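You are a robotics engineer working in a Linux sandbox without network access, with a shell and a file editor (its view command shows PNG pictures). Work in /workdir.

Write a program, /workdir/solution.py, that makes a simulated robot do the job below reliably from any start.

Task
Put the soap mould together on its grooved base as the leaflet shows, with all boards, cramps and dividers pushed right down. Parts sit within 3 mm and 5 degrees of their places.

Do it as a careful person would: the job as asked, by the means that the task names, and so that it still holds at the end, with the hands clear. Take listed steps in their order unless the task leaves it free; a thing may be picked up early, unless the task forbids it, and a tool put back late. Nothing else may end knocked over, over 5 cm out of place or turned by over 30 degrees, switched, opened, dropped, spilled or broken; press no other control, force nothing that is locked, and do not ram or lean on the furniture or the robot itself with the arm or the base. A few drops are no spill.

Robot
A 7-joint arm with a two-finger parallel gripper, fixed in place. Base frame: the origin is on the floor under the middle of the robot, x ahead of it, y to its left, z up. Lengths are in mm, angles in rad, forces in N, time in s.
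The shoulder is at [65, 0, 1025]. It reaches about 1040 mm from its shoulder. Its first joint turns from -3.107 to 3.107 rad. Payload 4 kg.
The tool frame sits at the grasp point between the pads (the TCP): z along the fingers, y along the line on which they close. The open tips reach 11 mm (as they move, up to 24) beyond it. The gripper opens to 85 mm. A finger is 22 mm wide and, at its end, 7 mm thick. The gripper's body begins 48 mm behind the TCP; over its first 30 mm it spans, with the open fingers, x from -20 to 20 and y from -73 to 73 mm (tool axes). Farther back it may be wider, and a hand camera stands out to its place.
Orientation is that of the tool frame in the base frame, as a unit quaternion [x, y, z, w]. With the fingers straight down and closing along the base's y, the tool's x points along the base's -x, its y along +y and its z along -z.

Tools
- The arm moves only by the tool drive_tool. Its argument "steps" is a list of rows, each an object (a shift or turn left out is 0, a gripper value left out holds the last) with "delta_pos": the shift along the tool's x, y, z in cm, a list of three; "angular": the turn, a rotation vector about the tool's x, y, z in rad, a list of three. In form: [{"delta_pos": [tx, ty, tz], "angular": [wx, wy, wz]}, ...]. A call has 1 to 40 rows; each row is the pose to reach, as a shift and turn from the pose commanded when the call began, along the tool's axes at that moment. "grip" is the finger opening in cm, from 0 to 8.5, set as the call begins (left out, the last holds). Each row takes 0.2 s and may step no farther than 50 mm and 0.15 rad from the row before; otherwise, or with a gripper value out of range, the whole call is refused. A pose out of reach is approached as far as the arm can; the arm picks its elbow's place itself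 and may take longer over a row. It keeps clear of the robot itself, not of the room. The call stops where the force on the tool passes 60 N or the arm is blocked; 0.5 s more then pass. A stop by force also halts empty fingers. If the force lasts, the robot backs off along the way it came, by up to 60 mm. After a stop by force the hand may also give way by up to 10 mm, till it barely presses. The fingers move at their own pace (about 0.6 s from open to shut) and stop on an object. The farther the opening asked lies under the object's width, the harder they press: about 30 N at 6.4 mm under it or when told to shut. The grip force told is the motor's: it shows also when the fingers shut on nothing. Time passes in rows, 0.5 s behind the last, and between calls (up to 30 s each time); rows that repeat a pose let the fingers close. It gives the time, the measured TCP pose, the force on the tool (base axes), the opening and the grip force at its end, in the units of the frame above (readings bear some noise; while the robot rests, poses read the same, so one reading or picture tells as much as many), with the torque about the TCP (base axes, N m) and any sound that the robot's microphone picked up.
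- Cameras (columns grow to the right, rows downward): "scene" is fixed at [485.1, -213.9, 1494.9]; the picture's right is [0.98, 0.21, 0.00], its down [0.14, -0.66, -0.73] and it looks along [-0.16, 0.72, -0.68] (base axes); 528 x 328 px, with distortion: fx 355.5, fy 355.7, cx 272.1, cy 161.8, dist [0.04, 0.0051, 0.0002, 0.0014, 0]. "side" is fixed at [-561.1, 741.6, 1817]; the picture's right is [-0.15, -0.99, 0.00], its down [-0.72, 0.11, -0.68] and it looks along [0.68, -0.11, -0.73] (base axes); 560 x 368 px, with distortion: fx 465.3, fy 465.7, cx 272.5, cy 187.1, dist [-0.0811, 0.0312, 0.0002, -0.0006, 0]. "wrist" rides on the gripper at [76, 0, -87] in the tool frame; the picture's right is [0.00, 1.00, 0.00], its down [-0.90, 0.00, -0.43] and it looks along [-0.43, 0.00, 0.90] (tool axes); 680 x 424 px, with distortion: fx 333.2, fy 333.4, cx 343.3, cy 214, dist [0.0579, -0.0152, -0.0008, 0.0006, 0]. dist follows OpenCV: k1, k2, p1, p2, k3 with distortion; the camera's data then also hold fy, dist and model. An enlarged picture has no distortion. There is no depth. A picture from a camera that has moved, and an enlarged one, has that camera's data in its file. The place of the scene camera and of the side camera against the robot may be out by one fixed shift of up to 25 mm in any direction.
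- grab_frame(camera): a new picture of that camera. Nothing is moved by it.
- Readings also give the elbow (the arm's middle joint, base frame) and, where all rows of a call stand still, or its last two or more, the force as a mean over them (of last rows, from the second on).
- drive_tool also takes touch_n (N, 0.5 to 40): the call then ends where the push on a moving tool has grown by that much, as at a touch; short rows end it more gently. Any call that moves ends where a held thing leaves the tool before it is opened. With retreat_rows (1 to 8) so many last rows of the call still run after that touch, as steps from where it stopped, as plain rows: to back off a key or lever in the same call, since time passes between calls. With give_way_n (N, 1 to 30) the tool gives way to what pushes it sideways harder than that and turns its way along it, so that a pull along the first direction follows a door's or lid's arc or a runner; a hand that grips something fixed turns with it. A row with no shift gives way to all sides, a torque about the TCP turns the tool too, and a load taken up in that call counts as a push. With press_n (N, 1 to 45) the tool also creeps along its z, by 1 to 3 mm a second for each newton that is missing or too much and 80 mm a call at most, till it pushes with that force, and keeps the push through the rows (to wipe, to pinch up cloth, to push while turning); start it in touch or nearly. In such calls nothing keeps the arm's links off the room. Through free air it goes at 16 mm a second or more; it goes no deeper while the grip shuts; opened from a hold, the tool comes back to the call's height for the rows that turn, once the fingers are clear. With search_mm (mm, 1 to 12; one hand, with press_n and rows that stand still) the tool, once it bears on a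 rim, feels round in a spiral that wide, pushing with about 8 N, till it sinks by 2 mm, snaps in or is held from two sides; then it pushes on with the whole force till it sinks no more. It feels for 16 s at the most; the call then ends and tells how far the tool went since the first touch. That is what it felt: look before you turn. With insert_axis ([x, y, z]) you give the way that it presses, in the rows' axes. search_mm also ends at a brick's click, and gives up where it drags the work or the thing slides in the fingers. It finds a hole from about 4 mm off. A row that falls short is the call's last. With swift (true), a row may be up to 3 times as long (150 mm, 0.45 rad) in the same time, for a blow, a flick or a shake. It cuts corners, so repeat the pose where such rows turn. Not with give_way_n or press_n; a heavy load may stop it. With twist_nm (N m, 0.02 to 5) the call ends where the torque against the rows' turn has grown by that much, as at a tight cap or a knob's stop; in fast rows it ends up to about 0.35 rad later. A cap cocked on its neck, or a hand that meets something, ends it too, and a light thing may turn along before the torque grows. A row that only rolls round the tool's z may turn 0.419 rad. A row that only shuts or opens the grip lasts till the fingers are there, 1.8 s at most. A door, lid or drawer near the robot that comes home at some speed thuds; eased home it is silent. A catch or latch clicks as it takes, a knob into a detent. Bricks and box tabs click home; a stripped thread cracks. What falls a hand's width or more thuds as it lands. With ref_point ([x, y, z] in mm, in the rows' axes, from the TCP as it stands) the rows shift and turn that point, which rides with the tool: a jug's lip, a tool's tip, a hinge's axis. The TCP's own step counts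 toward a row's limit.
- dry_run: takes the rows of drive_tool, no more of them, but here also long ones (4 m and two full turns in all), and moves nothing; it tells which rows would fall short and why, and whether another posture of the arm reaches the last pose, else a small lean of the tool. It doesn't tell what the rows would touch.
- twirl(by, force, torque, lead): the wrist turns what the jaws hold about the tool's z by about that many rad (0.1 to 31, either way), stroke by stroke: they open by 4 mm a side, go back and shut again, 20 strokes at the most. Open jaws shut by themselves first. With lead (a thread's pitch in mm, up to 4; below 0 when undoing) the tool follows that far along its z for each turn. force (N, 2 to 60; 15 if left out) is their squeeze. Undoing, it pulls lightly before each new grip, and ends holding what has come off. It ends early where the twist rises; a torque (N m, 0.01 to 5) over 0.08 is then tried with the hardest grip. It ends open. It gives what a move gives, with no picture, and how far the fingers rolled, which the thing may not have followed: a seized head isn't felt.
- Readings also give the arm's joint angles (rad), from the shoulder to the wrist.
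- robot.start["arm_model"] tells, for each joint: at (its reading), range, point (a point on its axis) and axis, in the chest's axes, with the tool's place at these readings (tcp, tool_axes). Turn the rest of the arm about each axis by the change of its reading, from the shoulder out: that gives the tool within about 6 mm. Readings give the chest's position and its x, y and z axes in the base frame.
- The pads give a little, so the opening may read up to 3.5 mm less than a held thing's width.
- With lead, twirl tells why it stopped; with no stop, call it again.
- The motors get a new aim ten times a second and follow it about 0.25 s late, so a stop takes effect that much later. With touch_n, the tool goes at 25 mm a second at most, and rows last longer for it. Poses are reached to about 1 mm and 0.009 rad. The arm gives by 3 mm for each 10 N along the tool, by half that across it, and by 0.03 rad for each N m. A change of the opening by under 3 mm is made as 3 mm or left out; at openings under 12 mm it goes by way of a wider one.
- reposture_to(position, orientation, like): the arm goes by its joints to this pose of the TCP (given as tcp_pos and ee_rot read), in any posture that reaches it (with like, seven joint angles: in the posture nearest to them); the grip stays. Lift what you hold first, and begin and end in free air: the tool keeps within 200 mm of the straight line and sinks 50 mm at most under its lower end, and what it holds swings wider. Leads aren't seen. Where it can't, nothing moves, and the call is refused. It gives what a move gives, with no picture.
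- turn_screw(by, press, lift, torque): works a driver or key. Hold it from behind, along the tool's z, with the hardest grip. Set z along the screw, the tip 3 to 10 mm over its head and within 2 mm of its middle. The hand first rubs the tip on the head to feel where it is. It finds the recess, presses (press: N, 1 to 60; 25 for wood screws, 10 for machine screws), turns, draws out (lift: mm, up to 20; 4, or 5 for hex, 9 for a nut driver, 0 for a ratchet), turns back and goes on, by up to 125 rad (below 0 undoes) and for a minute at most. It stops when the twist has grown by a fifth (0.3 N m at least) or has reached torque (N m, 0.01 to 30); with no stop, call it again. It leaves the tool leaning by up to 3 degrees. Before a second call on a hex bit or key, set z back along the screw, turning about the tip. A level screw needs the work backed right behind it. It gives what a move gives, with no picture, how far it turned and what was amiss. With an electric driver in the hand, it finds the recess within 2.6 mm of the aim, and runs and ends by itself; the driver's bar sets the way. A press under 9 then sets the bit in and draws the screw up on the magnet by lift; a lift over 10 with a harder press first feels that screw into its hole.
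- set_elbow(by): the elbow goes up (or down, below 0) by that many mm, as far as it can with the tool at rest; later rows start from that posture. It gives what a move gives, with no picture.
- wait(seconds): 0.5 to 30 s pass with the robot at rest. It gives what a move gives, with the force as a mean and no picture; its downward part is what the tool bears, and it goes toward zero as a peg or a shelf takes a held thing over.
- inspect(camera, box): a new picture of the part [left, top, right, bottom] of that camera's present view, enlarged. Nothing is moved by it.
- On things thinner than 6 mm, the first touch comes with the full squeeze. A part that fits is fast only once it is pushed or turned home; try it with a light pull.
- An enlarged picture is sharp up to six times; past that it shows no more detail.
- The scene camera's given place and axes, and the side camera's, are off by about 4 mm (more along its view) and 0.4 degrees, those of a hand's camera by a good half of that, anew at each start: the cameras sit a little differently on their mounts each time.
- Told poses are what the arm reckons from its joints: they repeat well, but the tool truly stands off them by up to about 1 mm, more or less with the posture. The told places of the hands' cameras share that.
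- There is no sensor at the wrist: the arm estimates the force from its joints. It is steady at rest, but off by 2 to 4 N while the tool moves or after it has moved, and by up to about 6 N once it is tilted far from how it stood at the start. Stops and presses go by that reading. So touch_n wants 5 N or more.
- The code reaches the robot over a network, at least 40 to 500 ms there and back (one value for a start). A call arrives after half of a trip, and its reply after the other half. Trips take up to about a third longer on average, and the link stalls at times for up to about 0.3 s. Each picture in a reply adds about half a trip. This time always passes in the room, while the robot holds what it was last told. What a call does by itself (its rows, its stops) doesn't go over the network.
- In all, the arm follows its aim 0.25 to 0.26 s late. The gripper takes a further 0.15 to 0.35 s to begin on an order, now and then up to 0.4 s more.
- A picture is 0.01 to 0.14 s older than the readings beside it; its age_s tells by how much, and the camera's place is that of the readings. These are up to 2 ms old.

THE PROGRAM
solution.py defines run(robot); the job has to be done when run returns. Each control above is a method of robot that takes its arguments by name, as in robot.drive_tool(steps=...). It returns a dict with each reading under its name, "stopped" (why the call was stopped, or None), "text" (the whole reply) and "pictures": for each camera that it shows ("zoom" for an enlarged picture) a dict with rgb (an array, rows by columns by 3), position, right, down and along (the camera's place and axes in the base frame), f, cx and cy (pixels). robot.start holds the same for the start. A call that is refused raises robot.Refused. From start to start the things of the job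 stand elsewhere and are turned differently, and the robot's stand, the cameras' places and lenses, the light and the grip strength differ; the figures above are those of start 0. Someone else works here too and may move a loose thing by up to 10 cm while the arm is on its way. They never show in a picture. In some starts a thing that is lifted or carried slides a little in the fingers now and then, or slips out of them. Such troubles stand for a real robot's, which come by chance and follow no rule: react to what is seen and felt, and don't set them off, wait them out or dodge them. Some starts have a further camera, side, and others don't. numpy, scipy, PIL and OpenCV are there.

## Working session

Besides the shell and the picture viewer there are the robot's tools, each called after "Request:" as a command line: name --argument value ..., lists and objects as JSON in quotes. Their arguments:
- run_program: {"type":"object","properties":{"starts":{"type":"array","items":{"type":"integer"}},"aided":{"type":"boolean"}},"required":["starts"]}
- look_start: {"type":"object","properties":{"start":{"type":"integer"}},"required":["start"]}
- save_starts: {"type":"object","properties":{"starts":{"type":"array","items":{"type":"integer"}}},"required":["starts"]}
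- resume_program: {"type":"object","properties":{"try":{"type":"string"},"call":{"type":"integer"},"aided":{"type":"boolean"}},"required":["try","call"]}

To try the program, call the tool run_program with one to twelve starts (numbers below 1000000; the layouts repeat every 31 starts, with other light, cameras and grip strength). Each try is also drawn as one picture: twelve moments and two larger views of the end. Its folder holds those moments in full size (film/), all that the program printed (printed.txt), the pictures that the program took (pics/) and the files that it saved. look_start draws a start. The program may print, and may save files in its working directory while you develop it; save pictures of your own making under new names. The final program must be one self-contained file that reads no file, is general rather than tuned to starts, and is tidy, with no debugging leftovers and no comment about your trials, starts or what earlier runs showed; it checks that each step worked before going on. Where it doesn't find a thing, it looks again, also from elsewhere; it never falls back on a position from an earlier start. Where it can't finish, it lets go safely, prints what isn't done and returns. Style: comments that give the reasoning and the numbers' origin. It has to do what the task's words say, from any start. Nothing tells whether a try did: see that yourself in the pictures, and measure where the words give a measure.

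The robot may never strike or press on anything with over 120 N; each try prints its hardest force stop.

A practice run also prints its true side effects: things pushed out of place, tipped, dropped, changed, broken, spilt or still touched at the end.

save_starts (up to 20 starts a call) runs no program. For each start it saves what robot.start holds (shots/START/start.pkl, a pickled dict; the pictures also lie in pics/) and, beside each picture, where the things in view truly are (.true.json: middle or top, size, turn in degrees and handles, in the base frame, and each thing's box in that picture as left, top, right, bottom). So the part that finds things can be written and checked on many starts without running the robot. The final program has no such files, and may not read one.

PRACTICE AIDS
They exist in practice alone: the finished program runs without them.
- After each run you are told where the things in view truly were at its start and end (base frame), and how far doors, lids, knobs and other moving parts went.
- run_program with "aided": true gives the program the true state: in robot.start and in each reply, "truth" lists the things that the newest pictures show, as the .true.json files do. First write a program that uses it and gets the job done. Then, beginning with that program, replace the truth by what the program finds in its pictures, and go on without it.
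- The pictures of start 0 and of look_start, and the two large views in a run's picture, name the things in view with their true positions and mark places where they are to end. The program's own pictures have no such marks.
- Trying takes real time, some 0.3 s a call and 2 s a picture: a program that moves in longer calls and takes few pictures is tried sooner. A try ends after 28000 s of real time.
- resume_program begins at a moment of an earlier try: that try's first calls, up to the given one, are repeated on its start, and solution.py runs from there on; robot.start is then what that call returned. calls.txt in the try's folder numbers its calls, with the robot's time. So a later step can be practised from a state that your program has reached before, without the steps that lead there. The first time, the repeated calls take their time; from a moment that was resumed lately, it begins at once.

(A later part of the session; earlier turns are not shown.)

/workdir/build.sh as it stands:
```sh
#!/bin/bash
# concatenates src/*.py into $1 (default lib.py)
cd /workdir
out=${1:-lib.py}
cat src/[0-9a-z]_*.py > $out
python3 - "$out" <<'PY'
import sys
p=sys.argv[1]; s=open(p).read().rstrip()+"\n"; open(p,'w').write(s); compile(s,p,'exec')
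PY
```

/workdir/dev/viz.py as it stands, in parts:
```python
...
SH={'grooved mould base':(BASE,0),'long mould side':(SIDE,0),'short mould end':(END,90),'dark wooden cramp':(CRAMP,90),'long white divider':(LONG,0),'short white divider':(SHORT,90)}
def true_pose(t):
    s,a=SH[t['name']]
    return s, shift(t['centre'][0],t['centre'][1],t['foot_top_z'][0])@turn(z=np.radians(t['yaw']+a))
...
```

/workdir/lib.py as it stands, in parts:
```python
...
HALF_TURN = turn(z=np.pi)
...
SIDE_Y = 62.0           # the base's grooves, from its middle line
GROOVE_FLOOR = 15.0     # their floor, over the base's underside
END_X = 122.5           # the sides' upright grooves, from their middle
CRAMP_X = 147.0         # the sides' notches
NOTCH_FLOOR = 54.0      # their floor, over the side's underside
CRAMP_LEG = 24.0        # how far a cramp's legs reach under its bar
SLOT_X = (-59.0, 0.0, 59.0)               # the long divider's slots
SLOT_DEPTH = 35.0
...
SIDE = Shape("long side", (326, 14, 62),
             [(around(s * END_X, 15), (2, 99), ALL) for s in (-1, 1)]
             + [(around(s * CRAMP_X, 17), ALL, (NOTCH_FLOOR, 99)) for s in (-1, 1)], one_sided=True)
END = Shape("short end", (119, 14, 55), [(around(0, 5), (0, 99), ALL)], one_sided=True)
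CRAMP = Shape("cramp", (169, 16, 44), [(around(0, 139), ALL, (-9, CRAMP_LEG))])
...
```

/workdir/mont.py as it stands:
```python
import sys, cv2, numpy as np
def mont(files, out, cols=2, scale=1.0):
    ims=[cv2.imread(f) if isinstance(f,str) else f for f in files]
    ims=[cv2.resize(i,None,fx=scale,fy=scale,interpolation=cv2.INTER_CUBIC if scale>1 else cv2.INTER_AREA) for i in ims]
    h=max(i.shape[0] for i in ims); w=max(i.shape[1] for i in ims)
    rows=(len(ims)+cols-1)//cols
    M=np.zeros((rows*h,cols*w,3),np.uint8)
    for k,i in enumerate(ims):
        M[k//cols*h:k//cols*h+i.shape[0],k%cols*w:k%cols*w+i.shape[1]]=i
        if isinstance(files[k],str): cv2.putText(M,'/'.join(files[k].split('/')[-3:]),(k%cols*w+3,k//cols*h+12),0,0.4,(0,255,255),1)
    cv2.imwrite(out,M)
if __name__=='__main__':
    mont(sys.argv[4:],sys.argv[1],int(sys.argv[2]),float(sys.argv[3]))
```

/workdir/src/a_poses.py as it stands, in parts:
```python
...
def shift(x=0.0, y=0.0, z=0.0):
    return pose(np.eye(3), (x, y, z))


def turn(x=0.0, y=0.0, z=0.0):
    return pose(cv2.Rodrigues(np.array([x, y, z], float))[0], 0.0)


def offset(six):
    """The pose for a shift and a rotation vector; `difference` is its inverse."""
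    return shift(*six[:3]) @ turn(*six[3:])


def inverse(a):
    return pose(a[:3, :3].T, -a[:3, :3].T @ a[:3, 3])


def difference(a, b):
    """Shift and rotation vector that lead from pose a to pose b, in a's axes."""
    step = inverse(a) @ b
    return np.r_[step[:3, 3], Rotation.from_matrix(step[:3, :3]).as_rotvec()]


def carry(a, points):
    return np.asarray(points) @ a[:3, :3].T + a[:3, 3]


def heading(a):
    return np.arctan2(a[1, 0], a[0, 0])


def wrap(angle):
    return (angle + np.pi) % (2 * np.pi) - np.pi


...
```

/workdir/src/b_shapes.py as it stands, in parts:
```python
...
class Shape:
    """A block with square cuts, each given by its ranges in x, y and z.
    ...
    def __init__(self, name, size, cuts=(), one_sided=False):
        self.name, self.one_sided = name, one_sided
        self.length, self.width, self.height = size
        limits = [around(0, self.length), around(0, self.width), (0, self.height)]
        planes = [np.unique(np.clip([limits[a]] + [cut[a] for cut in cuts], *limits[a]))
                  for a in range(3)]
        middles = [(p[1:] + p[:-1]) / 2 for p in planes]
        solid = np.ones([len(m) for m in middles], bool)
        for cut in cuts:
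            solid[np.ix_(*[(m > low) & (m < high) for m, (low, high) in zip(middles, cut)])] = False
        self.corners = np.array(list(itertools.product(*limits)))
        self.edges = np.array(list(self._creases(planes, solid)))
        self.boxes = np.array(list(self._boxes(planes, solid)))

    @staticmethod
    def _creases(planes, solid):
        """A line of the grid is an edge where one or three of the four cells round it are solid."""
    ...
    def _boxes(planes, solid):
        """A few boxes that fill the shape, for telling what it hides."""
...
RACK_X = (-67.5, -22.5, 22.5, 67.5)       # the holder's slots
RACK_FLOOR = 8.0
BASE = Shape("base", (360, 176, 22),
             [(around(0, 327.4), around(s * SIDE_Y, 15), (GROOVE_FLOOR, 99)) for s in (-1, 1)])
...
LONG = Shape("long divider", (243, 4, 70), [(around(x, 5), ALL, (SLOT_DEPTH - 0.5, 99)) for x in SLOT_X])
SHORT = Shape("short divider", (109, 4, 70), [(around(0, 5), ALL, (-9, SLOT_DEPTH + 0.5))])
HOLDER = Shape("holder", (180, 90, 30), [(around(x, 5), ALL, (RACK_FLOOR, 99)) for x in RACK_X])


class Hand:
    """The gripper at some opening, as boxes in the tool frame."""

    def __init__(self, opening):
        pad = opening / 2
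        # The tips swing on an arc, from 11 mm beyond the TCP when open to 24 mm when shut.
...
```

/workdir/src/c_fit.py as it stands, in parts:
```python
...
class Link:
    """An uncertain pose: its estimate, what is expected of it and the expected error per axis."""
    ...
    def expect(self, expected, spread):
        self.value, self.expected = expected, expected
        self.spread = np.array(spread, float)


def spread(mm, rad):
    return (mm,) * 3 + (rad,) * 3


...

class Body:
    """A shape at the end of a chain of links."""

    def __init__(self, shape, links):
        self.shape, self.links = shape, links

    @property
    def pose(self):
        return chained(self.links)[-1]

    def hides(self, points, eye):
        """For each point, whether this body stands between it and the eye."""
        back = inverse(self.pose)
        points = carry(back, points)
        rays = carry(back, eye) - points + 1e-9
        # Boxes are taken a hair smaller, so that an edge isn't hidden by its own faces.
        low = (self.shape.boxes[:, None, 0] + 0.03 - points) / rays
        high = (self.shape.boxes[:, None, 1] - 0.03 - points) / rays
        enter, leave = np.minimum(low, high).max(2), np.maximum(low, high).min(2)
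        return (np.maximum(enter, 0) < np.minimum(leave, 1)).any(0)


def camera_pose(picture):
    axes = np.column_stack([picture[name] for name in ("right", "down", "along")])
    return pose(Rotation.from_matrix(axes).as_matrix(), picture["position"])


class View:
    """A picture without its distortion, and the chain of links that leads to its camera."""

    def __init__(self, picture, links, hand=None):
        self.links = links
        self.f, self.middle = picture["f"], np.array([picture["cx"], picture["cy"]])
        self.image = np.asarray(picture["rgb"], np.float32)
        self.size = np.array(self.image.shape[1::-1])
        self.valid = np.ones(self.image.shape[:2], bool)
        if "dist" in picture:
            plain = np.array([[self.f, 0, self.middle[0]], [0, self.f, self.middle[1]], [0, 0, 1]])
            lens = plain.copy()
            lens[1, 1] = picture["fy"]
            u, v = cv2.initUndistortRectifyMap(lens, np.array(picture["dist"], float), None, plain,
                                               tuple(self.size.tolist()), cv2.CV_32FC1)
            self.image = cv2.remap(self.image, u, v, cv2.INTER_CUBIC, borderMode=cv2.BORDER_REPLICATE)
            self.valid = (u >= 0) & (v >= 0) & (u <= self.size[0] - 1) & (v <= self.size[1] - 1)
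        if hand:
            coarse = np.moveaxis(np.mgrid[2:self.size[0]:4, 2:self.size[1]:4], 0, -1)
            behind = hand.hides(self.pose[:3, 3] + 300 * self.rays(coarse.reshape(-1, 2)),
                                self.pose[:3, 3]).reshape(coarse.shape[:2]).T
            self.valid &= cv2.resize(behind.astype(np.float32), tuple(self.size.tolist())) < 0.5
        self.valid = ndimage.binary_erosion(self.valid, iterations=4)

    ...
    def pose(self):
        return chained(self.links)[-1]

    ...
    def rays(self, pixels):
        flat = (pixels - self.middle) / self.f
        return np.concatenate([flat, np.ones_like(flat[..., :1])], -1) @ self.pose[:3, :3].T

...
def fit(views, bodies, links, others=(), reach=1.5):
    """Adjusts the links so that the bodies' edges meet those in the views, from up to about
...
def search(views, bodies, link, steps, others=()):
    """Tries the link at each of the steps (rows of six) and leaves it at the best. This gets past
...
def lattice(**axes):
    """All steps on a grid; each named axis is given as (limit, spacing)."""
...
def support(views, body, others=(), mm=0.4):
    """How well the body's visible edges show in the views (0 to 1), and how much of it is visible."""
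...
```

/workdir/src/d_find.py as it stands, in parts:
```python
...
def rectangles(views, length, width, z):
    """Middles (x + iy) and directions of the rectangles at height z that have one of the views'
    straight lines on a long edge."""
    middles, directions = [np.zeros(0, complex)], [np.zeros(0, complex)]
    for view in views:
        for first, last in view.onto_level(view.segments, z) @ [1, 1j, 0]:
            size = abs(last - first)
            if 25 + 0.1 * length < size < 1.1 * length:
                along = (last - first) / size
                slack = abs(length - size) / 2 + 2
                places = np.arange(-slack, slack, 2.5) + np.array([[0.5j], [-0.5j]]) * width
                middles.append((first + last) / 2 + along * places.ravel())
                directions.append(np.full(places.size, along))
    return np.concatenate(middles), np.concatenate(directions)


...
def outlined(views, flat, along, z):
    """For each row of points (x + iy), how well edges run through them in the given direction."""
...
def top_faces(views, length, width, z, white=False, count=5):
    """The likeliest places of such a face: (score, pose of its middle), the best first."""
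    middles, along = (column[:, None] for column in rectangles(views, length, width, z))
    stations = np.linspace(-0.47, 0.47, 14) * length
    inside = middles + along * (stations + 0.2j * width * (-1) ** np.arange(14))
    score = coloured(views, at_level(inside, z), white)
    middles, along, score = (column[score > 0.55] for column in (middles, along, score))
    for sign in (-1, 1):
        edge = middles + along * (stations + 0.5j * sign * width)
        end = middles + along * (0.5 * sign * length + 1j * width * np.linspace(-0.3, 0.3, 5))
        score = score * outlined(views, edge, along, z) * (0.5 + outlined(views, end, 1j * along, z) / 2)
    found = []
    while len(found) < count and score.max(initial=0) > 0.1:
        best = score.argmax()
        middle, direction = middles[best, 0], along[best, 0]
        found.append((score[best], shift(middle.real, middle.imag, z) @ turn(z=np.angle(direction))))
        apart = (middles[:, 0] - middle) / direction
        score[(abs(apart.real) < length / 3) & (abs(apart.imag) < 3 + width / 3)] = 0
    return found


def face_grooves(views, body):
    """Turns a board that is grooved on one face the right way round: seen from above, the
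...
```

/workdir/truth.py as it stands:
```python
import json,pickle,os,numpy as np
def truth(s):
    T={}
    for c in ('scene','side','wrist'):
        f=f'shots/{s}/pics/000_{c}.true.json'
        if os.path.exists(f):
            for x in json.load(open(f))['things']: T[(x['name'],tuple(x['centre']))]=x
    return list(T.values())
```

```bash
cd /workdir && df -h . | tail -1 && ls runs/013_start0 runs/013_start0/pics | head -30 && cat runs/013_start0/calls.txt | head -5 && python3 - <<'EOF'
s=open('src/b_shapes.py').read()
s=s.replace('''        self.boxes = np.array(list(self._boxes(planes, solid)))
''','''        self.boxes = np.array(list(self._boxes(planes, solid)))
        self.outline = np.concatenate([np.linspace(a, b, 2 + int(np.linalg.norm(b - a) / 4))
                                       for a, b in self.edges])
''')
s=s.replace('''for x in RACK_X])

''','''for x in RACK_X])
DIVIDERS = (LONG, SHORT)

PAD = Shape("finger pad", (22, 6.5, 37.5))
# The corners of its tip are rounded, so the edges across them aren't there.
PAD.edges = PAD.edges[(PAD.edges[:, 0, 2] == 0) | (PAD.edges[:, 0, 1] == PAD.edges[:, 1, 1])]

''')
open('src/b_shapes.py','w').write(s)
s=open('src/d_find.py').read()
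s=s.replace("if 25 + 0.1 * length < size","if max(25 + 0.1 * length, 0.6 * width) < size")
s=s.replace("(0.5 + outlined(views, end, 1j * along, z) / 2)","(0.2 + 0.8 * outlined(views, end, 1j * along, z))")
s=s.replace("score.max(initial=0) > 0.1","score.max(initial=0) > 0.05")
open('src/d_find.py','w').write(s)
s=open('src/c_fit.py').read()
s=s.replace("def __init__(self, picture, links, hand=None):\n        self.links = links","def __init__(self, picture, links, screens=()):\n        self.picture, self.links = picture, links")
s=s.replace("        if hand:\n","        for screen in screens:\n").replace('''behind = hand.hides(self.pose[:3, 3] + 300 * self.rays(coarse.reshape(-1, 2)),
                                self''','''behind = screen.hides(self.pose[:3, 3] + 400 * self.rays(coarse.reshape(-1, 2)),
                                  self''')
open('src/c_fit.py','w').write(s)
EOF
cat > src/e_arm.py <<'EOF'
# ---------------------------------------------------------------------------------------------
# The arm
# ---------------------------------------------------------------------------------------------

class Trouble(Exception):
    """A step didn't go as it should, so what is known of the bench can't be trusted any more."""


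DOWN = turn(x=np.pi)    # the fingers down, the camera toward +x
WRIST = 309.5           # from the TCP back to the middle of the wrist, by the arm's model
REACH = 728.0           # from the shoulder to there; at 735 the elbow is straight
# The arm's aim moves by whole millimetres and half degrees along and about the tool's axes.
TICK = np.array(spread(1.0, np.radians(0.5)))


def in_ticks(step):
    return np.rint(step / TICK) * TICK


class Arm:
    def __init__(self, robot):
        self.robot = robot
        first, second = robot.start["arm_model"]["point"][:2]
        self.shoulder = np.add(robot.start["chest position"], (first[0], first[1], second[2]))
        self._read(robot.start)

    def _read(self, reply):
        self.pose = pose(Rotation.from_quat(reply["ee_rot"]).as_matrix(), reply["tcp_pos"])
        self.opening, self.force = reply["grip_width"], np.array(reply["ft_force"])
        self.last_joint = reply["joint angles"][6]

    def drive(self, steps, opening=None, touch=None):
        """Runs steps that count from the present pose. Tells whether a touch of that many
        newtons ended them; any other stop is trouble."""
        options = {} if opening is None else {"grip": float(np.clip(opening, 0, 85)) / 10}
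        if touch:
            options["touch_n"] = touch
        rows = [{"delta_pos": (step[:3] / 10).tolist(), "angular": step[3:].tolist()} for step in steps]
        reply = self.robot.drive_tool(steps=rows, **options)
        self._read(reply)
        if reply["stopped"] and not (touch and "touch" in reply["stopped"]):
            raise Trouble(f"the arm stopped ({reply['stopped']})")
        return bool(reply["stopped"])

    def set_opening(self, opening):
        # The gripper may take 0.75 s to begin, hence the rows that stand still.
        self.drive(np.zeros((4, 6)), opening)

    def straight(self, goal, opening=None, touch=None, pace=25.0):
        """A short move in a straight line, at `pace` mm a row."""
        step = in_ticks(difference(self.pose, goal))
        rows = max(np.linalg.norm(step[:3]) / pace, np.linalg.norm(step[3:]) / 0.08, 1)
        count = min(int(np.ceil(rows)), 40)
        return self.drive([step * (i + 1) / count for i in range(count)], opening, touch)

    def polar(self, tool):
        """A pose as bearing and distance from the shoulder, height, the hand's turn against the
        bearing (about the last joint's angle) and its two tilts."""
        x, y, _ = tool[:3, 3] - self.shoulder
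        quaternion = Rotation.from_matrix((tool @ DOWN)[:3, :3]).as_quat()
        yaw = 2 * np.arctan2(quaternion[2], quaternion[3])
        tilts = difference(turn(z=yaw) @ DOWN, tool)[3:5]
        return np.r_[np.arctan2(y, x), np.hypot(x, y), tool[2, 3], wrap(yaw - np.arctan2(y, x)), tilts]

    def from_polar(self, bearing, distance, z, yaw=0.0, roll=0.0, pitch=0.0):
        return (shift(*self.shoulder[:2]) @ turn(z=bearing) @ shift(distance, 0, z)
                @ turn(z=yaw) @ DOWN @ turn(roll, pitch))

    def lean(self, tool, hinge):
        """The least turn about the x axis of `hinge` that brings the tool's pose within reach:
        its angle, and the turn as it applies to poses in the base frame."""
        angles = np.outer(np.arange(0, 1.2, 0.004), (1, -1)).ravel()
        wrist, shoulder = carry(inverse(hinge), [carry(tool, (0, 0, -WRIST)), self.shoulder])
        across = complex(*wrist[1:]) * np.exp(1j * angles) - complex(*shoulder[1:])
        within = np.hypot(abs(across), wrist[0] - shoulder[0]) <= REACH
        angle = angles[within.argmax() if within.any() else -1]
        return angle, hinge @ turn(x=angle) @ inverse(hinge)

    def within_reach(self, tool):
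        """The pose itself or, if it is too far, the same with the fingers leaning outward."""
        hinge = shift(*tool[:3, 3]) @ turn(z=self.polar(tool)[0] + np.pi / 2)
        return self.lean(tool, hinge)[1] @ tool

    def swing(self, goal, opening=None):
        """A move through free air, on an arc round the shoulder and without winding the last
        joint through its stop."""
        first, last = self.polar(self.pose), self.polar(goal)
        first[3] = self.last_joint + wrap(first[3] - self.last_joint)

        def path(shares):
            return [self.within_reach(self.from_polar(*first + (last - first) * s)) for s in shares]

        marks = [self.pose] + path(np.arange(1, 11) / 10)
        legs = np.array([difference(a, b) for a, b in zip(marks, marks[1:])]).reshape(-1, 2, 3)
        # A row may make 50 mm and 0.15 rad; the first and last two are shorter, for a soft ride.
        count = int(np.ceil(10 * (np.linalg.norm(legs, axis=2) / (44, 0.125)).max())) + 2
        speeds = np.minimum(3, np.minimum(np.arange(count) + 1, count - np.arange(count)))
        origin, steps = self.pose, []
        for tool in path(np.cumsum(speeds) / speeds.sum()):
            if len(steps) == 39 or steps and np.linalg.norm(steps[-1][3:]) > 2.9:
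                self.drive(steps, opening)
                origin, steps = origin @ offset(steps[-1]), []
            steps.append(difference(origin, tool))
        self.drive(steps + steps[-1:], opening)

    def rise(self, z):
        if self.pose[2, 3] < z - 5:
            self.swing(shift(z=z - self.pose[2, 3]) @ self.pose)


EOF
cat > src/f_bench.py <<'EOF'
# ---------------------------------------------------------------------------------------------
# The bench: what stands where
# ---------------------------------------------------------------------------------------------

# Expected errors, per axis in mm and rad.
POSTURE = spread(0.5, 0.0015)                       # of a told pose of the hand
STANDING = (5, 5, 0.1, 1e-3, 1e-3, 0.03)            # of a part on the bench, in a survey
CLOSE_UP = (2, 2, 1, 0.004, 0.004, 0.015)           # of the same, seen from another posture
SEATED = (0.4, 0.4, 0.4, 0.01, 0.004, 0.004)        # of a part in the mould, from look to look
HELD = (1, 0.3, 1, 0.002, 0.01, 0.004)              # of a part between the pads, likewise
SEEN = 0.5              # a part in its place has a support of 0.6 to 0.9, a wrong place under 0.45
LOOK_DOWN = 0.445       # the pitch of the hand at which its camera looks straight down


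class Bench:
    def __init__(self, arm):
        self.arm = arm
        pictures = arm.robot.start["pictures"]
        self.hand = Link(arm.pose, POSTURE)
        self.mount = Link(inverse(arm.pose) @ camera_pose(pictures["wrist"]), spread(2.5, 0.005))
        # The fixed camera is aimed at the work, which lies about a hand's length under the shoulder.
        scene = camera_pose(pictures["scene"])
        ahead = (arm.shoulder[2] - 250 - scene[2, 3]) / scene[2, 2]
        self.bearing = arm.polar(shift(*carry(scene, (0, 0, ahead))) @ DOWN)[0]
        self.top = self.base = self.holder = self.held = None
        self.loose, self.seated = [], []

    @property
    def level(self):
        return self.top.value[2, 3]

    @property
    def mould(self):
        return [self.base] + self.seated

    def but(self, *bodies):
        """All known bodies but these."""
        known = self.mould + self.loose + [self.holder, self.held]
        return [body for body in known if body and body not in bodies]

    def look(self):
        picture = self.arm.robot.grab_frame(camera="wrist")["pictures"]["wrist"]
        # The camera's told place is finer than the reading of the tool's pose.
        self.hand.value = self.arm.pose = camera_pose(picture) @ inverse(self.mount.expected)
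        fingers = Body(Hand(self.arm.opening), [self.hand])
        return View(picture, [Link(self.arm.pose, POSTURE), self.mount], [fingers])

    # -- Surveys ------------------------------------------------------------------------------

    def tour(self, stops):
        """Views from (bearing off the work's, distance, height over the shoulder, turn, pitch)."""
        views = []
        self.arm.rise(self.arm.shoulder[2] + 20)
        for bearing, distance, height, yaw, pitch in stops:
            z = self.arm.shoulder[2] + height
            self.arm.swing(self.arm.from_polar(self.bearing + bearing, distance, z, yaw, 0, pitch),
                           None if self.held else 85)
            views.append(self.look())
        return views

    def survey(self, wanted):
        """Finds the base and the wanted shapes. A view covers about 600 by 300 mm, so two arcs
        of them cover the arm's reach; if something is missing, more views are taken."""
        stops = [(b, 420, 50, 0, LOOK_DOWN) for b in (0.75, 0.25, -0.25, -0.75)]
        stops += [(b, 650, 50, 0, LOOK_DOWN) for b in (-0.75, -0.25, 0.25, 0.75)]
        if not self.top:
            # Views with the hand turned far both ways tell how the camera truly sits on it.
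            stops += [(0.25, 600, 15, 1.3, 0.2), (-0.25, 600, 15, -1.3, 0.2)]
        more = [(b, 560, 50, 0, LOOK_DOWN) for b in (-1.1, -0.5, 0, 0.5, 1.1)]
        more += [(b, 780, 50, 0, LOOK_DOWN) for b in (1.0, 0.55)]
        views = []
        for round_ in (stops, more):
            views += self.tour(round_)
            if self.find_base(views):
                self.find_parts(views, wanted)
                if len(self.loose) == len(wanted):
                    return
        if not self.base or support(views, self.base, self.seated)[0] < SEEN:
            raise Trouble("the base is not to be seen")

    def adjust(self, views, bodies, reach):
        """Fits the bodies, and with them the errors in the told poses of the views."""
        links = [body.links[-1] for body in bodies] + [view.links[0] for view in views]
        fit(views, bodies, links, self.but(self.held, *bodies), reach)

    def calibrate(self, views, bodies, reach):
        """The same, and the bench's height and the camera's place on the hand as well. The
        finger pads, which the camera sees, tie it to the tool."""
        fingers = Link(np.eye(4), spread(0.3, 0.002))
        pads = [Body(PAD, [fingers, Link(shift(0, sign * (self.arm.opening + PAD.width) / 2,
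                                               Hand(self.arm.opening).tip - PAD.height), HELD)])
                for sign in (-1, 1)]
        own = [View(view.picture, [self.mount]) for view in views[::4]]
        links = [body.links[-1] for body in bodies] + [view.links[0] for view in views]
        fit(own, pads, [self.mount], reach=3)
        fit(views + own, bodies + pads, links + [self.top, self.mount, fingers], reach=reach)

    def find_base(self, views):
        if self.base:
            self.adjust(views, [self.base], 3)
            if support(views, self.base, self.seated)[0] > SEEN:
                return True
        # The bench's height is unknown at first: the one at which the views agree is taken.
        levels = [self.level] if self.base else self.arm.shoulder[2] - np.arange(230, 340, 8)
        faces = [face for z in levels for face in top_faces(views, BASE.length, BASE.width, z + BASE.height)]
        for _, face in sorted(faces, key=lambda face: -face[0])[:4]:
            place = face @ shift(z=-BASE.height)
            if self.base:
                if abs(wrap(heading(place) - heading(self.base.pose))) > np.pi / 2:
                    place = place @ HALF_TURN
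                self.base.links[-1].expect(inverse(self.top.value) @ place, STANDING)
                base = self.base
                self.adjust(views, [base], 4)
            else:
                self.top = Link(shift(*place[:3, 3]), (0.01, 0.01, 10, 1e-3, 1e-3, 1e-5))
                base = self.stand(BASE, place)
                self.calibrate(views, [base], 6)
            if support(views, base, self.seated)[0] > SEEN:
                self.base = base
                return True
        return False

    def stand(self, shape, place):
        return Body(shape, [self.top, Link(inverse(self.top.value) @ place, STANDING)])

    def find_parts(self, views, wanted):
        """The long shapes come first, since a short one would also match a stretch of them."""
        first_time = not (self.loose or self.seated or self.held)
        self.loose, self.holder = [], None
        for shape in sorted(set(wanted), key=lambda shape: -shape.length):
            white = shape in DIVIDERS
            z = self.level + shape.height + RACK_FLOOR * white
            rated = []
            for score, face in top_faces(views, shape.length, shape.width, z, white, 8):
                body = self.stand(shape, face @ shift(z=-shape.height))
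                fit(views, [body], body.links[-1:], self.but(self.held), 3)
                if shape.one_sided:
                    face_grooves(views, body)
                rated.append((score, support(views, body, self.but(self.held), 1.0)[0], body))
            for score, shown, body in sorted(rated, key=lambda entry: -entry[0] * entry[1]):
                count = sum(other.shape is shape for other in self.loose)
                if (count < wanted.count(shape) and score > 0.15 and shown > SEEN
                        and not any(body.overlaps(other) for other in self.but(self.held))):
                    self.loose.append(body)
        self.find_holder(views)
        (self.calibrate if first_time else self.adjust)(views, self.but(self.held, *self.seated), 2)

    def find_holder(self, views):
        """The holder stands across the dividers, with each of them in one of its slots."""
        places = [body.pose @ turn(z=np.pi / 2) @ shift(x, 0, -RACK_FLOOR)
                  for body in self.loose if body.shape in DIVIDERS for x in RACK_X]
        guesses = [self.stand(HOLDER, place) for place in places[:len(RACK_X)]]
        others = self.but(self.held)
        for guess in guesses:
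            fit(views, [guess], guess.links[-1:], others, 3)
        self.holder = max(guesses, key=lambda guess: support(views, guess, others)[0], default=None)

    # -- Close looks --------------------------------------------------------------------------

    def track(self, view, bodies, steps):
        """Fits bodies that were last known about here, the first of which carries the rest. Where
        a plain fit doesn't match the picture, the steps are tried. Tells whether they are there."""
        links, others = [body.links[-1] for body in bodies], self.but(*bodies)
        before = [link.value for link in links]
        search([view], bodies, links[0], steps, others)
        fit([view], bodies, links, others, 1.2)
        shown, amount = support([view], bodies[0], self.but(bodies[0]))
        there = shown > SEEN and amount > 4
        for link, value in zip(links, before):
            link.value = link.value if there else value
        return there

    def see_part(self, view, part):
        part.links[-1].spread = np.array(CLOSE_UP)
        steps = lattice(x=(4, 0.5), y=(4, 0.5), yaw=(0.015, 0.005))
        if not self.track(view, [part], steps):
            raise Trouble(f"the {part.shape.name} is no longer where it was")

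    def see_mould(self, view):
        self.base.links[-1].expect(self.base.links[-1].value, CLOSE_UP)
        for part in self.seated:
            part.links[-1].expect(part.links[-1].value, SEATED)
        if not self.track(view, self.mould, lattice(x=(3, 0.5), y=(3, 0.5), yaw=(0.008, 0.004))):
            raise Trouble("the base is no longer where it was")

    def see_held(self, view):
        if abs(self.arm.opening - self.held.shape.width) > 3:
            raise Trouble(f"the {self.held.shape.name} is not in the fingers")
        self.held.links[-1].expect(self.held.links[-1].value, HELD)
        if not self.track(view, [self.held], lattice(x=(3, 0.25), y=(1, 0.25))):
            raise Trouble(f"the {self.held.shape.name} has shifted in the fingers")


EOF
python3 - <<'EOF'
s=open('/workdir/src/c_fit.py').read()
s=s.replace('''        return (np.maximum(enter, 0) < np.minimum(leave, 1)).any(0)
''','''        return (np.maximum(enter, 0) < np.minimum(leave, 1)).any(0)

    def overlaps(self, other):
        """Whether the line along this body's upper half runs into the other."""
        line = np.outer(np.linspace(-0.45, 0.45, 30), (self.shape.length, 0, 0))
        line[:, 2] = 0.8 * self.shape.height
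        return clearance(other.shape, other.pose, carry(self.pose, line)) < 1.5
''')
s=s.replace('''class Body:
''','''def clearance(shape, place, points):
    """How far the nearest of the points is from a shape at that place; below 0 if it is inside."""
    points = carry(inverse(place), points)
    outside = np.maximum(shape.boxes[:, None, 0] - points, points - shape.boxes[:, None, 1])
    return outside.max(2).min(initial=99)


class Body:
''')
open('/workdir/src/c_fit.py','w').write(s)
EOF
./build.sh; grep -h -i "touch" runs/00[789]*/printed.txt runs/01*/printed.txt | cut -c1-400 | tail -3
```

```text
/dev/vda        252G  1.9G   80G   3% /
runs/013_start0:
calls.txt
film
film.png
log.pkl
pics
printed.txt
solution.py

runs/013_start0/pics:
000_scene.json
000_scene.png
000_side.json
000_side.png
000_wrist.json
000_wrist.png
005_wrist.json
005_wrist.png
007_wrist.json
007_wrist.png
010_wrist.json
010_wrist.png
012_wrist.json
012_wrist.png
015_wrist.json
015_wrist.png
017_wrist.json
017_wrist.png
020_wrist.json
020_wrist.png
1 1.4 s drive_tool
2 4.7 s drive_tool
3 7.1 s drive_tool
4 7.2 s grab_frame
5 9.7 s drive_tool
-- 0.7 6 {'step': 2, 'touch_n': 8}  0.0 -0.3  0.0 | -1  -2  -0
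-- 0 6 {'step': 2, 'touch_n': 8} -0.4  0.3 -0.3 |  0   0  -0
-- 0.7 6 {'step': 2, 'touch_n': 8}  0.1  0.1 -0.3 |  0   0  -0
```

```bash
cd /workdir && grep -h -o -E "(\] [a-zA-Z][^\[]{5,200})" runs/007*/printed.txt | sort | uniq -c | head; grep -h -i -E "stop|touch[^_]|push" runs/0*/printed.txt | cut -c1-300 | sort | uniq | head -8
```

```text
stopped in row 9: the force on the tool changed by as much as was asked; the commanded pose now lies on the row's line, as far along as the tool got
taken dict_keys(['stopped', 'text', 'taken', 'truth', 'pictures'])
the tool went since the first touch: [0.2, 0.8, -2.9]
touch 63.0 [ 0.5 -0.1  4.8] [-2.  1.  0.] [2.4, 2.0, -0.1] 14.1 24.5 stopped in row 9: the force on the tool changed by as much as was asked; the commanded pose now lies on the row's line, as far along as the tool got
{'stopped': None, 'text': 'time_s: 0.0\ntcp_pos: [5.5, 422.8, 986.8]\nee_rot: [0.0, 1.0, 0.0, 0.0]\nft_force: [0.0, 0.0, 0.0]\nmoment: [0.0, 0.0, 0.0]\ngrip_width: 85.2\ngripper_force: 0.1\njoint angles: [1.59, 0.342, -0.145, 1.642, 0.054, 1.161, 1.393]\nelbow: [62.9, 140.0, 1421.9]\nchest position:
```

```bash
cd /workdir && python3 - <<'EOF'
s=open('src/e_arm.py').read()
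s=s.replace('''if reply["stopped"] and not (touch and "touch" in reply["stopped"]):''','''if reply["stopped"] and not touch:''')
s=s.replace("newtons ended them; any other stop is trouble.","newtons ended them; where no touch is expected, a stop is trouble.")
open('src/e_arm.py','w').write(s)
EOF
cat > src/g_plan.py <<'EOF'
# ---------------------------------------------------------------------------------------------
# The plan: where each part goes, and how it is held on the way
# ---------------------------------------------------------------------------------------------

RIM = GROOVE_FLOOR + SIDE.height        # the top of the sides and ends, over the base's underside


class Seat:
    """A part's place on the base.

    On its way down the part passes narrow gates. Each is given by the height of the part's foot
    as it enters, and by the two seats whose parts bound it lengthwise there. `guides` are the two
    that hold it crosswise.
    """

    def __init__(self, shape, place, guides, gates):
        self.shape, self.place, self.guides, self.gates = shape, place, guides, gates
        self.part = None

    def ways_round(self):
        return [self.place] if self.shape.one_sided else [self.place, self.place @ HALF_TURN]

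    def bearing_points(self, base, neighbours):
        """The points of this seat's middle line that lie in the neighbours, as drawn and as the
        neighbours really sit within their own play."""
        drawn, real = [], []
        for other in neighbours:
            point = carry(self.place, ((inverse(self.place) @ other.place)[0, 3], 0, 0))
            drawn.append(np.r_[point[:2], RIM])
            real.append(carry(inverse(base.pose) @ other.part.pose @ inverse(other.place), drawn[-1]))
        return carry(inverse(self.place), drawn), carry(inverse(self.place), real)

    def aim(self, base, bounds, z):
        """Where the part has to be, with its foot at height z, to pass midway between all."""
        along = across = yaw = 0.0
        if bounds:
            drawn, real = self.bearing_points(base, bounds)
            along = (real - drawn)[:, 0].mean()
        if self.guides:
            drawn, real = self.bearing_points(base, self.guides)
            across = real[:, 1].mean()
            if len(self.guides) == 2:
                yaw = (real[1, 1] - real[0, 1]) / (real[1, 0] - real[0, 0])
        return base.pose @ self.place @ shift(along, across, z - self.place[2, 3]) @ turn(z=yaw)


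def leaflet():
    """The leaflet's steps in their order, each a list of seats."""
    def both_ways(place):
        return place, HALF_TURN @ place

    def crosswise(x, z):
        return shift(x, 0, z) @ turn(z=np.pi / 2)

    floor = BASE.height
    sides = [Seat(SIDE, place, [], [(floor, [])]) for place in both_ways(shift(0, -SIDE_Y, GROOVE_FLOOR))]
    ends = [Seat(END, place, sides, [(RIM, sides)]) for place in both_ways(crosswise(END_X, floor))]
    cramps = [Seat(CRAMP, place, sides, [(RIM, sides), (RIM - CRAMP_LEG, sides)])
              for place in both_ways(crosswise(CRAMP_X, GROOVE_FLOOR + NOTCH_FLOOR - CRAMP_LEG))]
    long = [Seat(LONG, shift(z=floor), ends, [(RIM, ends)])]
    shorts = [Seat(SHORT, crosswise(x, floor), long,
                   [(floor + LONG.height, sides), (RIM, sides), (floor + SLOT_DEPTH, long)])
              for x in SLOT_X]
    return [sides, ends, cramps, long, shorts]


# How far the finger tips reach under a part's top. A seated cramp stands only 12 mm over the end
# board, which leaves no room for a finger beside it.
DEPTH = {SIDE: 28, END: 25, CRAMP: 10, LONG: 25, SHORT: 25}
# Pitches of the hand, in the part's plane, at which whole ticks add up to an upright path.
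PITCHES = np.arctan([0, 1 / 4, -1 / 4, 1 / 2, -1 / 2, 3 / 4])
GAP = 7.0       # between a part and each open finger


class Grasp:
    """A way to hold a shape: the tool's pose in the shape's frame."""

    def __init__(self, shape, way_round, x, pitch):
        self.shape, self.x, self.pitch = shape, x, pitch
        tips = way_round @ shift(x, 0, shape.height - DEPTH[shape] + PAD.length / 2 * abs(np.sin(pitch)))
        self.tool = tips @ DOWN @ turn(y=pitch) @ shift(z=-Hand(shape.width).tip)

    def shows_length(self, mount):
        """Whether the hand's camera sees an end, slot or groove of the part, and so where the
        part is along its length. The picture shows -0.63 to 0.09 of that slope over the fingers."""
        edges = self.shape.edges
        marks = edges[(edges[:, 0, 2] == self.shape.height) & (edges[:, 0, 1] != edges[:, 1, 1]), 0]
        _, down, ahead = carry(inverse(self.tool @ mount), marks).T
        return ((down > -0.52 * ahead) & (down < 0)).any()

    def at_pick(self, arm, place):
        """The tool's pose and opening at a part that stands there. Beyond the upright reach the
        hand leans across the part, which then tips toward it as the fingers shut."""
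        tool = place @ self.tool
        hinge = place @ shift(z=self.shape.height - DEPTH[self.shape] / 2)
        roll, lean = arm.lean(shift(z=30) @ tool, shift(z=30) @ hinge)
        return hinge @ turn(x=roll) @ inverse(hinge) @ tool, self.shape.width + 2 * GAP + 40 * abs(roll), roll

    def roll_at_seat(self, arm, place, rise):
        """How far the held part has to lean for the arm to reach over its seat."""
        return arm.lean(shift(z=rise) @ place @ self.tool, shift(z=rise) @ place)[0]


def crowding(tool, opening, bodies):
    """A cost that grows as the hand, on its way down to that pose, comes within 6 mm of a body."""
    points = np.concatenate([carry(body.pose, body.shape.outline) for body in bodies])
    points = points[np.linalg.norm(points - tool[:3, 3], axis=1) < 130]
    room = min(clearance(Hand(opening), shift(z=z) @ tool, points) for z in (0, 12))
    return max(6 - room, 0) ** 2


def choose(bench, seat):
    """The part, grasp and way round that suit this seat best."""
    arm, shape, options = bench.arm, seat.shape, []
    # Farther than 60 mm from its middle, a board's weight would turn it between the pads.
    limit = min(60, shape.length / 2 - 19)
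    rise = seat.gates[0][0] + 5 - seat.place[2, 3]
    for way_round, x, pitch in itertools.product((np.eye(4), HALF_TURN), range(-60, 61, 5), PITCHES):
        grasp = Grasp(shape, way_round, x, pitch)
        if abs(x) > limit or not grasp.shows_length(bench.mount.value):
            continue
        picks, puts = [], []
        for part in bench.loose:
            if part.shape is shape:
                tool, opening, roll = grasp.at_pick(arm, part.pose)
                if abs(arm.polar(tool)[3]) < 2.7 and abs(roll) < 0.7:
                    picks.append((60 * abs(roll) + crowding(tool, opening, bench.but(part)), part))
        for place in seat.ways_round():
            tool = bench.base.pose @ place @ grasp.tool
            roll = grasp.roll_at_seat(arm, bench.base.pose @ place, rise)
            if abs(arm.polar(tool)[3]) < 2.7:
                puts.append((400 * abs(roll) + abs(arm.polar(tool)[3])
                             + crowding(tool, shape.width + 2 * GAP, bench.but()), place))
        for (pick, part), (put, place) in itertools.product(picks, puts):
            options.append((pick + put + 10 * abs(pitch) + abs(x) / 10, part, grasp, place))
    if not options:
        raise Trouble(f"no {shape.name} is within reach")
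    return min(options, key=lambda option: option[0])[1:]


EOF
cat > dev/t6.py <<'EOF'
from viz import *
from truth import truth
import time,types
for s in range(31):
    S=pickle.load(open(f'shots/{s}/start.pkl','rb'))
    arm=Arm(types.SimpleNamespace(start=S)); b=Bench(arm)
    T=[true_pose(x) for x in truth(s) if x['name'] in SH]
    tb=[p for sh,p in T if sh is BASE][0]
    b.top=Link(shift(*tb[:3,3]),POSTURE); b.base=b.stand(BASE,tb); b.loose=[b.stand(sh,p) for sh,p in T if sh is not BASE]
    out=[]; t=time.time()
    for step in leaflet():
        for seat in sorted(step,key=lambda q:-arm.polar(tb@q.place)[1]):
            try: part,g,place=choose(b,seat)
            except Trouble as e: out.append('NONE'); continue
            tool,op,roll=g.at_pick(arm,part.pose)
            r2=g.roll_at_seat(arm,tb@place,seat.gates[0][0]+5-place[2,3])
            c1=crowding(tool,op,b.but(part))**.5; c2=crowding(tb@place@g.tool,g.shape.width+14,b.but())**.5
            out.append('%d'%g.x+('p%.2f'%g.pitch if g.pitch else '')+('r%.2f'%abs(roll) if roll else '')+('R%.3f'%abs(r2) if r2 else '')+('c%.0f'%(6-c1) if c1 else '')+('C%.0f'%(6-c2) if c2 else ''))
            b.loose.remove(part); part.links=b.base.links+[Link(place,SEATED)]; b.seated.append(part)
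        out.append('|')
    print(s,' '.join(out),round(time.time()-t))
EOF
./build.sh; python3 dev/t6.py
```

```text
0 20p-0.46R0.028 40p0.24 | -10 0p0.24 | 5p0.24C3 10C2 | 0 | -20 -20 20 | 4
1 40 40 | 0 NONE | 10C2 10 | 0 | 20 20 20 | 4
2 40 40p0.24 | 0 0p-0.24 | 10C2 10C2 | 0 | 20 20 20 | 4
3 55c1 40 | 0 NONE | 10C2 10 | 0 | 20 20 20 | 4
4 60c2 40 | 0 0r0.08 | 10C2 10c5C2 | 0 | 20 20 20 | 4
5 40 40p0.24 | 0 -5 | 10C2 10C2 | 0 | 20 20 20 | 4
6 40 45r0.00 | 0 15p-0.24r0.32 | 10C2 10c5C2 | 0 | 20 20 20 | 5
7 40R0.068 40 | 0 0p0.64r0.14 | 5p0.24C3 10C2 | 0 | -20 20 20 | 5
8 40 40 | 0 0 | 10C2 10C2 | 0 | 20 20 20 | 4
9 40p0.46 40 | 0 25r0.52 | 5p0.24C3 10C2 | 0 | 20 20 20 | 4
10 40c1 40 | 0 10r0.00 | 10C2 10C2 | 0 | 20 20 20 | 5
11 40c2 40 | 0 0r0.22 | 10C2 10C2 | 0 | 20 20 20 | 5
12 40 35p0.64 | 0 NONE | 10C2 10 | 0 | 20 20 20 | 5
13 40 40 | 0 0p0.24r0.46 | 10C2 10C2 | 0 | 20 20 20 | 6
14 40c5 40p0.24 | 0 0p0.24 | 10C2 10C2 | 0 | 20 20 20 | 5
15 50c4 40 | 0 0 | 10C2 10C2 | 0 | 20 20 20 | 5
16 40 40 | 0 0 | 10C2 10C2 | 0 | 20 20 20 | 5
17 40 40 | 0 0p0.24 | 10C2 10c5C2 | 0 | 20 20 20 | 5
18 50p0.24R0.012 45p0.24 | 0 25r0.07 | 10C2 10C2 | 0 | 20 20 20 | 5
19 40 40 | 0 NONE | 10C2 10 | 0 | 20 20 20 | 5
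20 40 40 | 0 -15p0.64r0.02 | 10C2 10C2 | 0 | 20 20 20 | 5
21 40 40 | 0 -15p0.24 | 10C2 10C2 | 0 | 20 20 20 | 4
22 45c4 40 | 0 -15 | 10C2 10C2 | 0 | -20 -20 -20 | 4
23 40 40 | 0 0p0.24 | 10C2 10C2 | 0 | 20 20 20 | 5
24 40 40 | 0 0 | 10C2 10C2 | 0 | 20 20 20 | 5
25 40 40 | 0 0p0.24 | 10C2 10C2 | 0 | 20 20 20 | 5
26 40 40 | 0 NONE | 10C2 10 | 0 | 20 20 20 | 5
27 40 40 | 0 -5 | 10C2 10C2 | 0 | 20 20 -20p0.24 | 5
28 40 60p-0.46c5 | 0 0p0.24 | 5C2 5C2 | 0 | -20 -20 -20 | 5
29 40c4 40 | 0 0 | 10C2 10C2 | 0 | 20 20 20 | 5
30 40 40 | 0c6 0p0.24 | 10C2 10c5C2 | 0 | 20 20 20 | 5
```

```bash
cd /workdir && ./build.sh solution.py && cat >> solution.py <<'EOF'

def run(robot):
    arm=Arm(robot); b=Bench(arm)
    last={}
    orig=arm._read
    def rd(r): last.update(r); orig(r)
    arm._read=rd
    arm.rise(1000)
    def show(tag,goal):
        e=difference(goal,arm.pose)*spread(1,1000)
        print(tag,e.round(1).tolist(),last['joint angles'],last['ft_force'],'|',[l for l in last['text'].split('\n') if ':' not in l[:16]])
    for r in (600,700):
        for sg in (1,-1):
            arm.swing(arm.from_polar(b.bearing,r,900,0))
            g=arm.from_polar(b.bearing,r,900,sg*2.9); arm.swing(g); show('yaw %d %.2f'%(r,sg*2.9),g)
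            for y in (3.05,3.2,3.35):
                g=arm.from_polar(b.bearing,r,900,sg*y); arm.straight(g); show('yaw %d %.2f'%(r,sg*y),g)
    arm.swing(arm.from_polar(b.bearing,690,850,1.57))
    for d in (725,728,731,733,735):
        g=arm.from_polar(b.bearing,np.sqrt(d**2-(850+309.5-arm.shoulder[2])**2),850,1.57); arm.straight(g,pace=5); show('d %d'%d,g)
EOF
```

```text
(no output)
```

Request:
run_program --starts '[0]' --aided true

```text
start 0: the program ran to its end; ended at 81 s after 31 calls; force stops 0; side effects: none; picture: runs/014_start0/film.png
truly, at the start (base frame, mm): grooved mould base middle [446.0, 563.0, 753.0], turned -46.0 degrees; long mould side middle [242.0, 668.0, 773.0], turned 53.0 degrees; short mould end middle [53.0, 782.0, 769.0], turned 26.0 degrees; dark wooden cramp middle [412.0, 373.0, 764.0], turned 66.0 degrees; long mould side middle [187.0, 683.0, 773.0], turned 49.0 degrees; short mould end middle [98.0, 676.0, 769.0], turned -35.0 degrees; dark wooden cramp middle [271.0, 522.0, 764.0], turned 44.0 degrees; long white divider middle [594.0, 336.0, 785.0], turned 32.0 degrees; short white divider middle [618.0, 298.0, 785.0], turned -58.0 degrees; short white divider middle [641.0, 260.0, 785.0], turned -58.0 degrees; short white divider middle [665.0, 221.0, 785.0], turned -58.0 degrees
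truly, at the end (base frame, mm): grooved mould base middle [446.0, 563.0, 753.0], turned -46.0 degrees; long mould side middle [242.0, 668.0, 773.0], turned 53.0 degrees; short mould end middle [53.0, 782.0, 769.0], turned 26.0 degrees; dark wooden cramp middle [412.0, 373.0, 764.0], turned 66.0 degrees; long mould side middle [187.0, 683.0, 773.0], turned 49.0 degrees; short mould end middle [98.0, 676.0, 769.0], turned -35.0 degrees; dark wooden cramp middle [271.0, 522.0, 764.0], turned 44.0 degrees; long white divider middle [594.0, 336.0, 785.0], turned 32.0 degrees; short white divider middle [618.0, 298.0, 785.0], turned -58.0 degrees; short white divider middle [641.0, 260.0, 785.0], turned -58.0 degrees; short white divider middle [665.0, 221.0, 785.0], turned -58.0 degrees; leaflet middle [578.0, 833.0, 875.0], turned -54.0 degrees
.283]"]
yaw 600 -3.35 [-0.2, 0.2, -0.2, -0.0, -4.5, -4.8] [1.517, 0.923, 0.906, 1.136, -0.695, 1.372, -2.923] [-1.2, -1.6, -0.1] | ["joints allow a turn about the tool's z of: [0.175, -6.283]"]
yaw 700 2.90 [0.1, 0.6, 0.0, -4.5, 0.1, -2.2] [1.114, 1.161, -0.049, 0.361, 0.04, 1.62, 2.897] [-0.5, -0.8, 0.1] | ["joints allow a turn about the tool's z of: [6.109, -0.175]"]
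yaw 700 3.05 [0.2, -0.0, 0.2, 0.0, 0.0, -1.7] [1.112, 1.162, -0.063, 0.358, 0.058, 1.623, 3.04] [-0.8, -1.0, -1.2] | ["joints allow a turn about the tool's z of: [6.283, 0.0]"]
yaw 700 3.20 [0.4, -0.6, 0.1, 1.7, 1.1, -1.6] [1.019, 1.223, -0.805, 0.339, 0.752, 1.677, 3.063] [-1.9, 0.7, -1.3] | ["joints allow a turn about the tool's z of: [6.283, 0.0]"]
yaw 700 3.35 [1.9, 0.7, 0.8, 3.1, 2.5, 52.4] [0.986, 1.349, -1.698, 0.363, 1.613, 1.826, 3.063] [-0.7, -0.3, -1.0] | ["joints allow a turn about the tool's z of: [6.109, 0.0]"]
yaw 700 -2.90 [-0.5, -0.7, -0.6, -0.6, -5.6, -0.1] [1.005, 1.236, -0.929, 0.346, 0.864, 1.684, -3.058] [-2.1, -1.1, -0.5] | ["joints allow a turn about the tool's z of: [0.0, -6.109]"]
yaw 700 -3.05 [0.8, 0.1, 0.6, 1.0, 5.6, -1.7] [1.105, 1.171, -0.12, 0.342, 0.112, 1.637, -3.07] [0.0, -0.7, -0.6] | ["joints allow a turn about the tool's z of: [0.0, -6.109]"]
yaw 700 -3.20 [-0.3, 0.9, -0.3, -0.7, -2.7, -2.5] [1.239, 1.175, 0.717, 0.384, -0.654, 1.665, -3.063] [0.0, 0.0, -0.2] | ["joints allow a turn about the tool's z of: [0.0, -6.283]"]
yaw 700 -3.35 [1.5, 0.8, 0.2, -1.8, -5.4, -49.5] [1.335, 1.312, 1.696, 0.435, -1.574, 1.852, -3.06] [-0.1, 0.0, -0.2] | ["joints allow a turn about the tool's z of: [0.0, -6.109]"]
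d 725 [-0.7, -1.1, -0.3, 3.7, 7.4, 3.8] [1.299, 1.386, 1.719, 0.372, -1.648, 1.801, 1.768] [-0.9, -0.6, -0.6] | ["joints allow a turn about the tool's z of: [4.712, -1.222]"]
d 728 [-0.3, 0.6, -0.5, -3.9, 0.9, 3.8] [1.285, 1.384, 1.716, 0.332, -1.648, 1.791, 1.742] [-0.9, -1.2, -0.5] | ["joints allow a turn about the tool's z of: [4.712, -1.222]"]
d 731 [0.8, -0.4, 0.7, -3.9, 0.9, 3.8] [1.267, 1.384, 1.71, 0.29, -1.651, 1.787, 1.716] [-1.0, -1.1, -0.4] | ["joints allow a turn about the tool's z of: [4.712, -1.222]"]
d 733 [-0.9, -1.0, -0.6, -3.9, 0.9, 3.8] [1.248, 1.381, 1.705, 0.251, -1.655, 1.785, 1.696] [-1.6, -0.8, -1.2] | ["joints allow a turn about the tool's z of: [4.712, -1.396]"]
d 735 [0.1, -0.1, 0.3, -3.9, 0.9, 3.8] [1.213, 1.377, 1.695, 0.164, -1.662, 1.778, 1.644] [-0.8, -1.1, -0.8] | ["joints allow a turn about the tool's z of: [4.712, -1.396]"]
```

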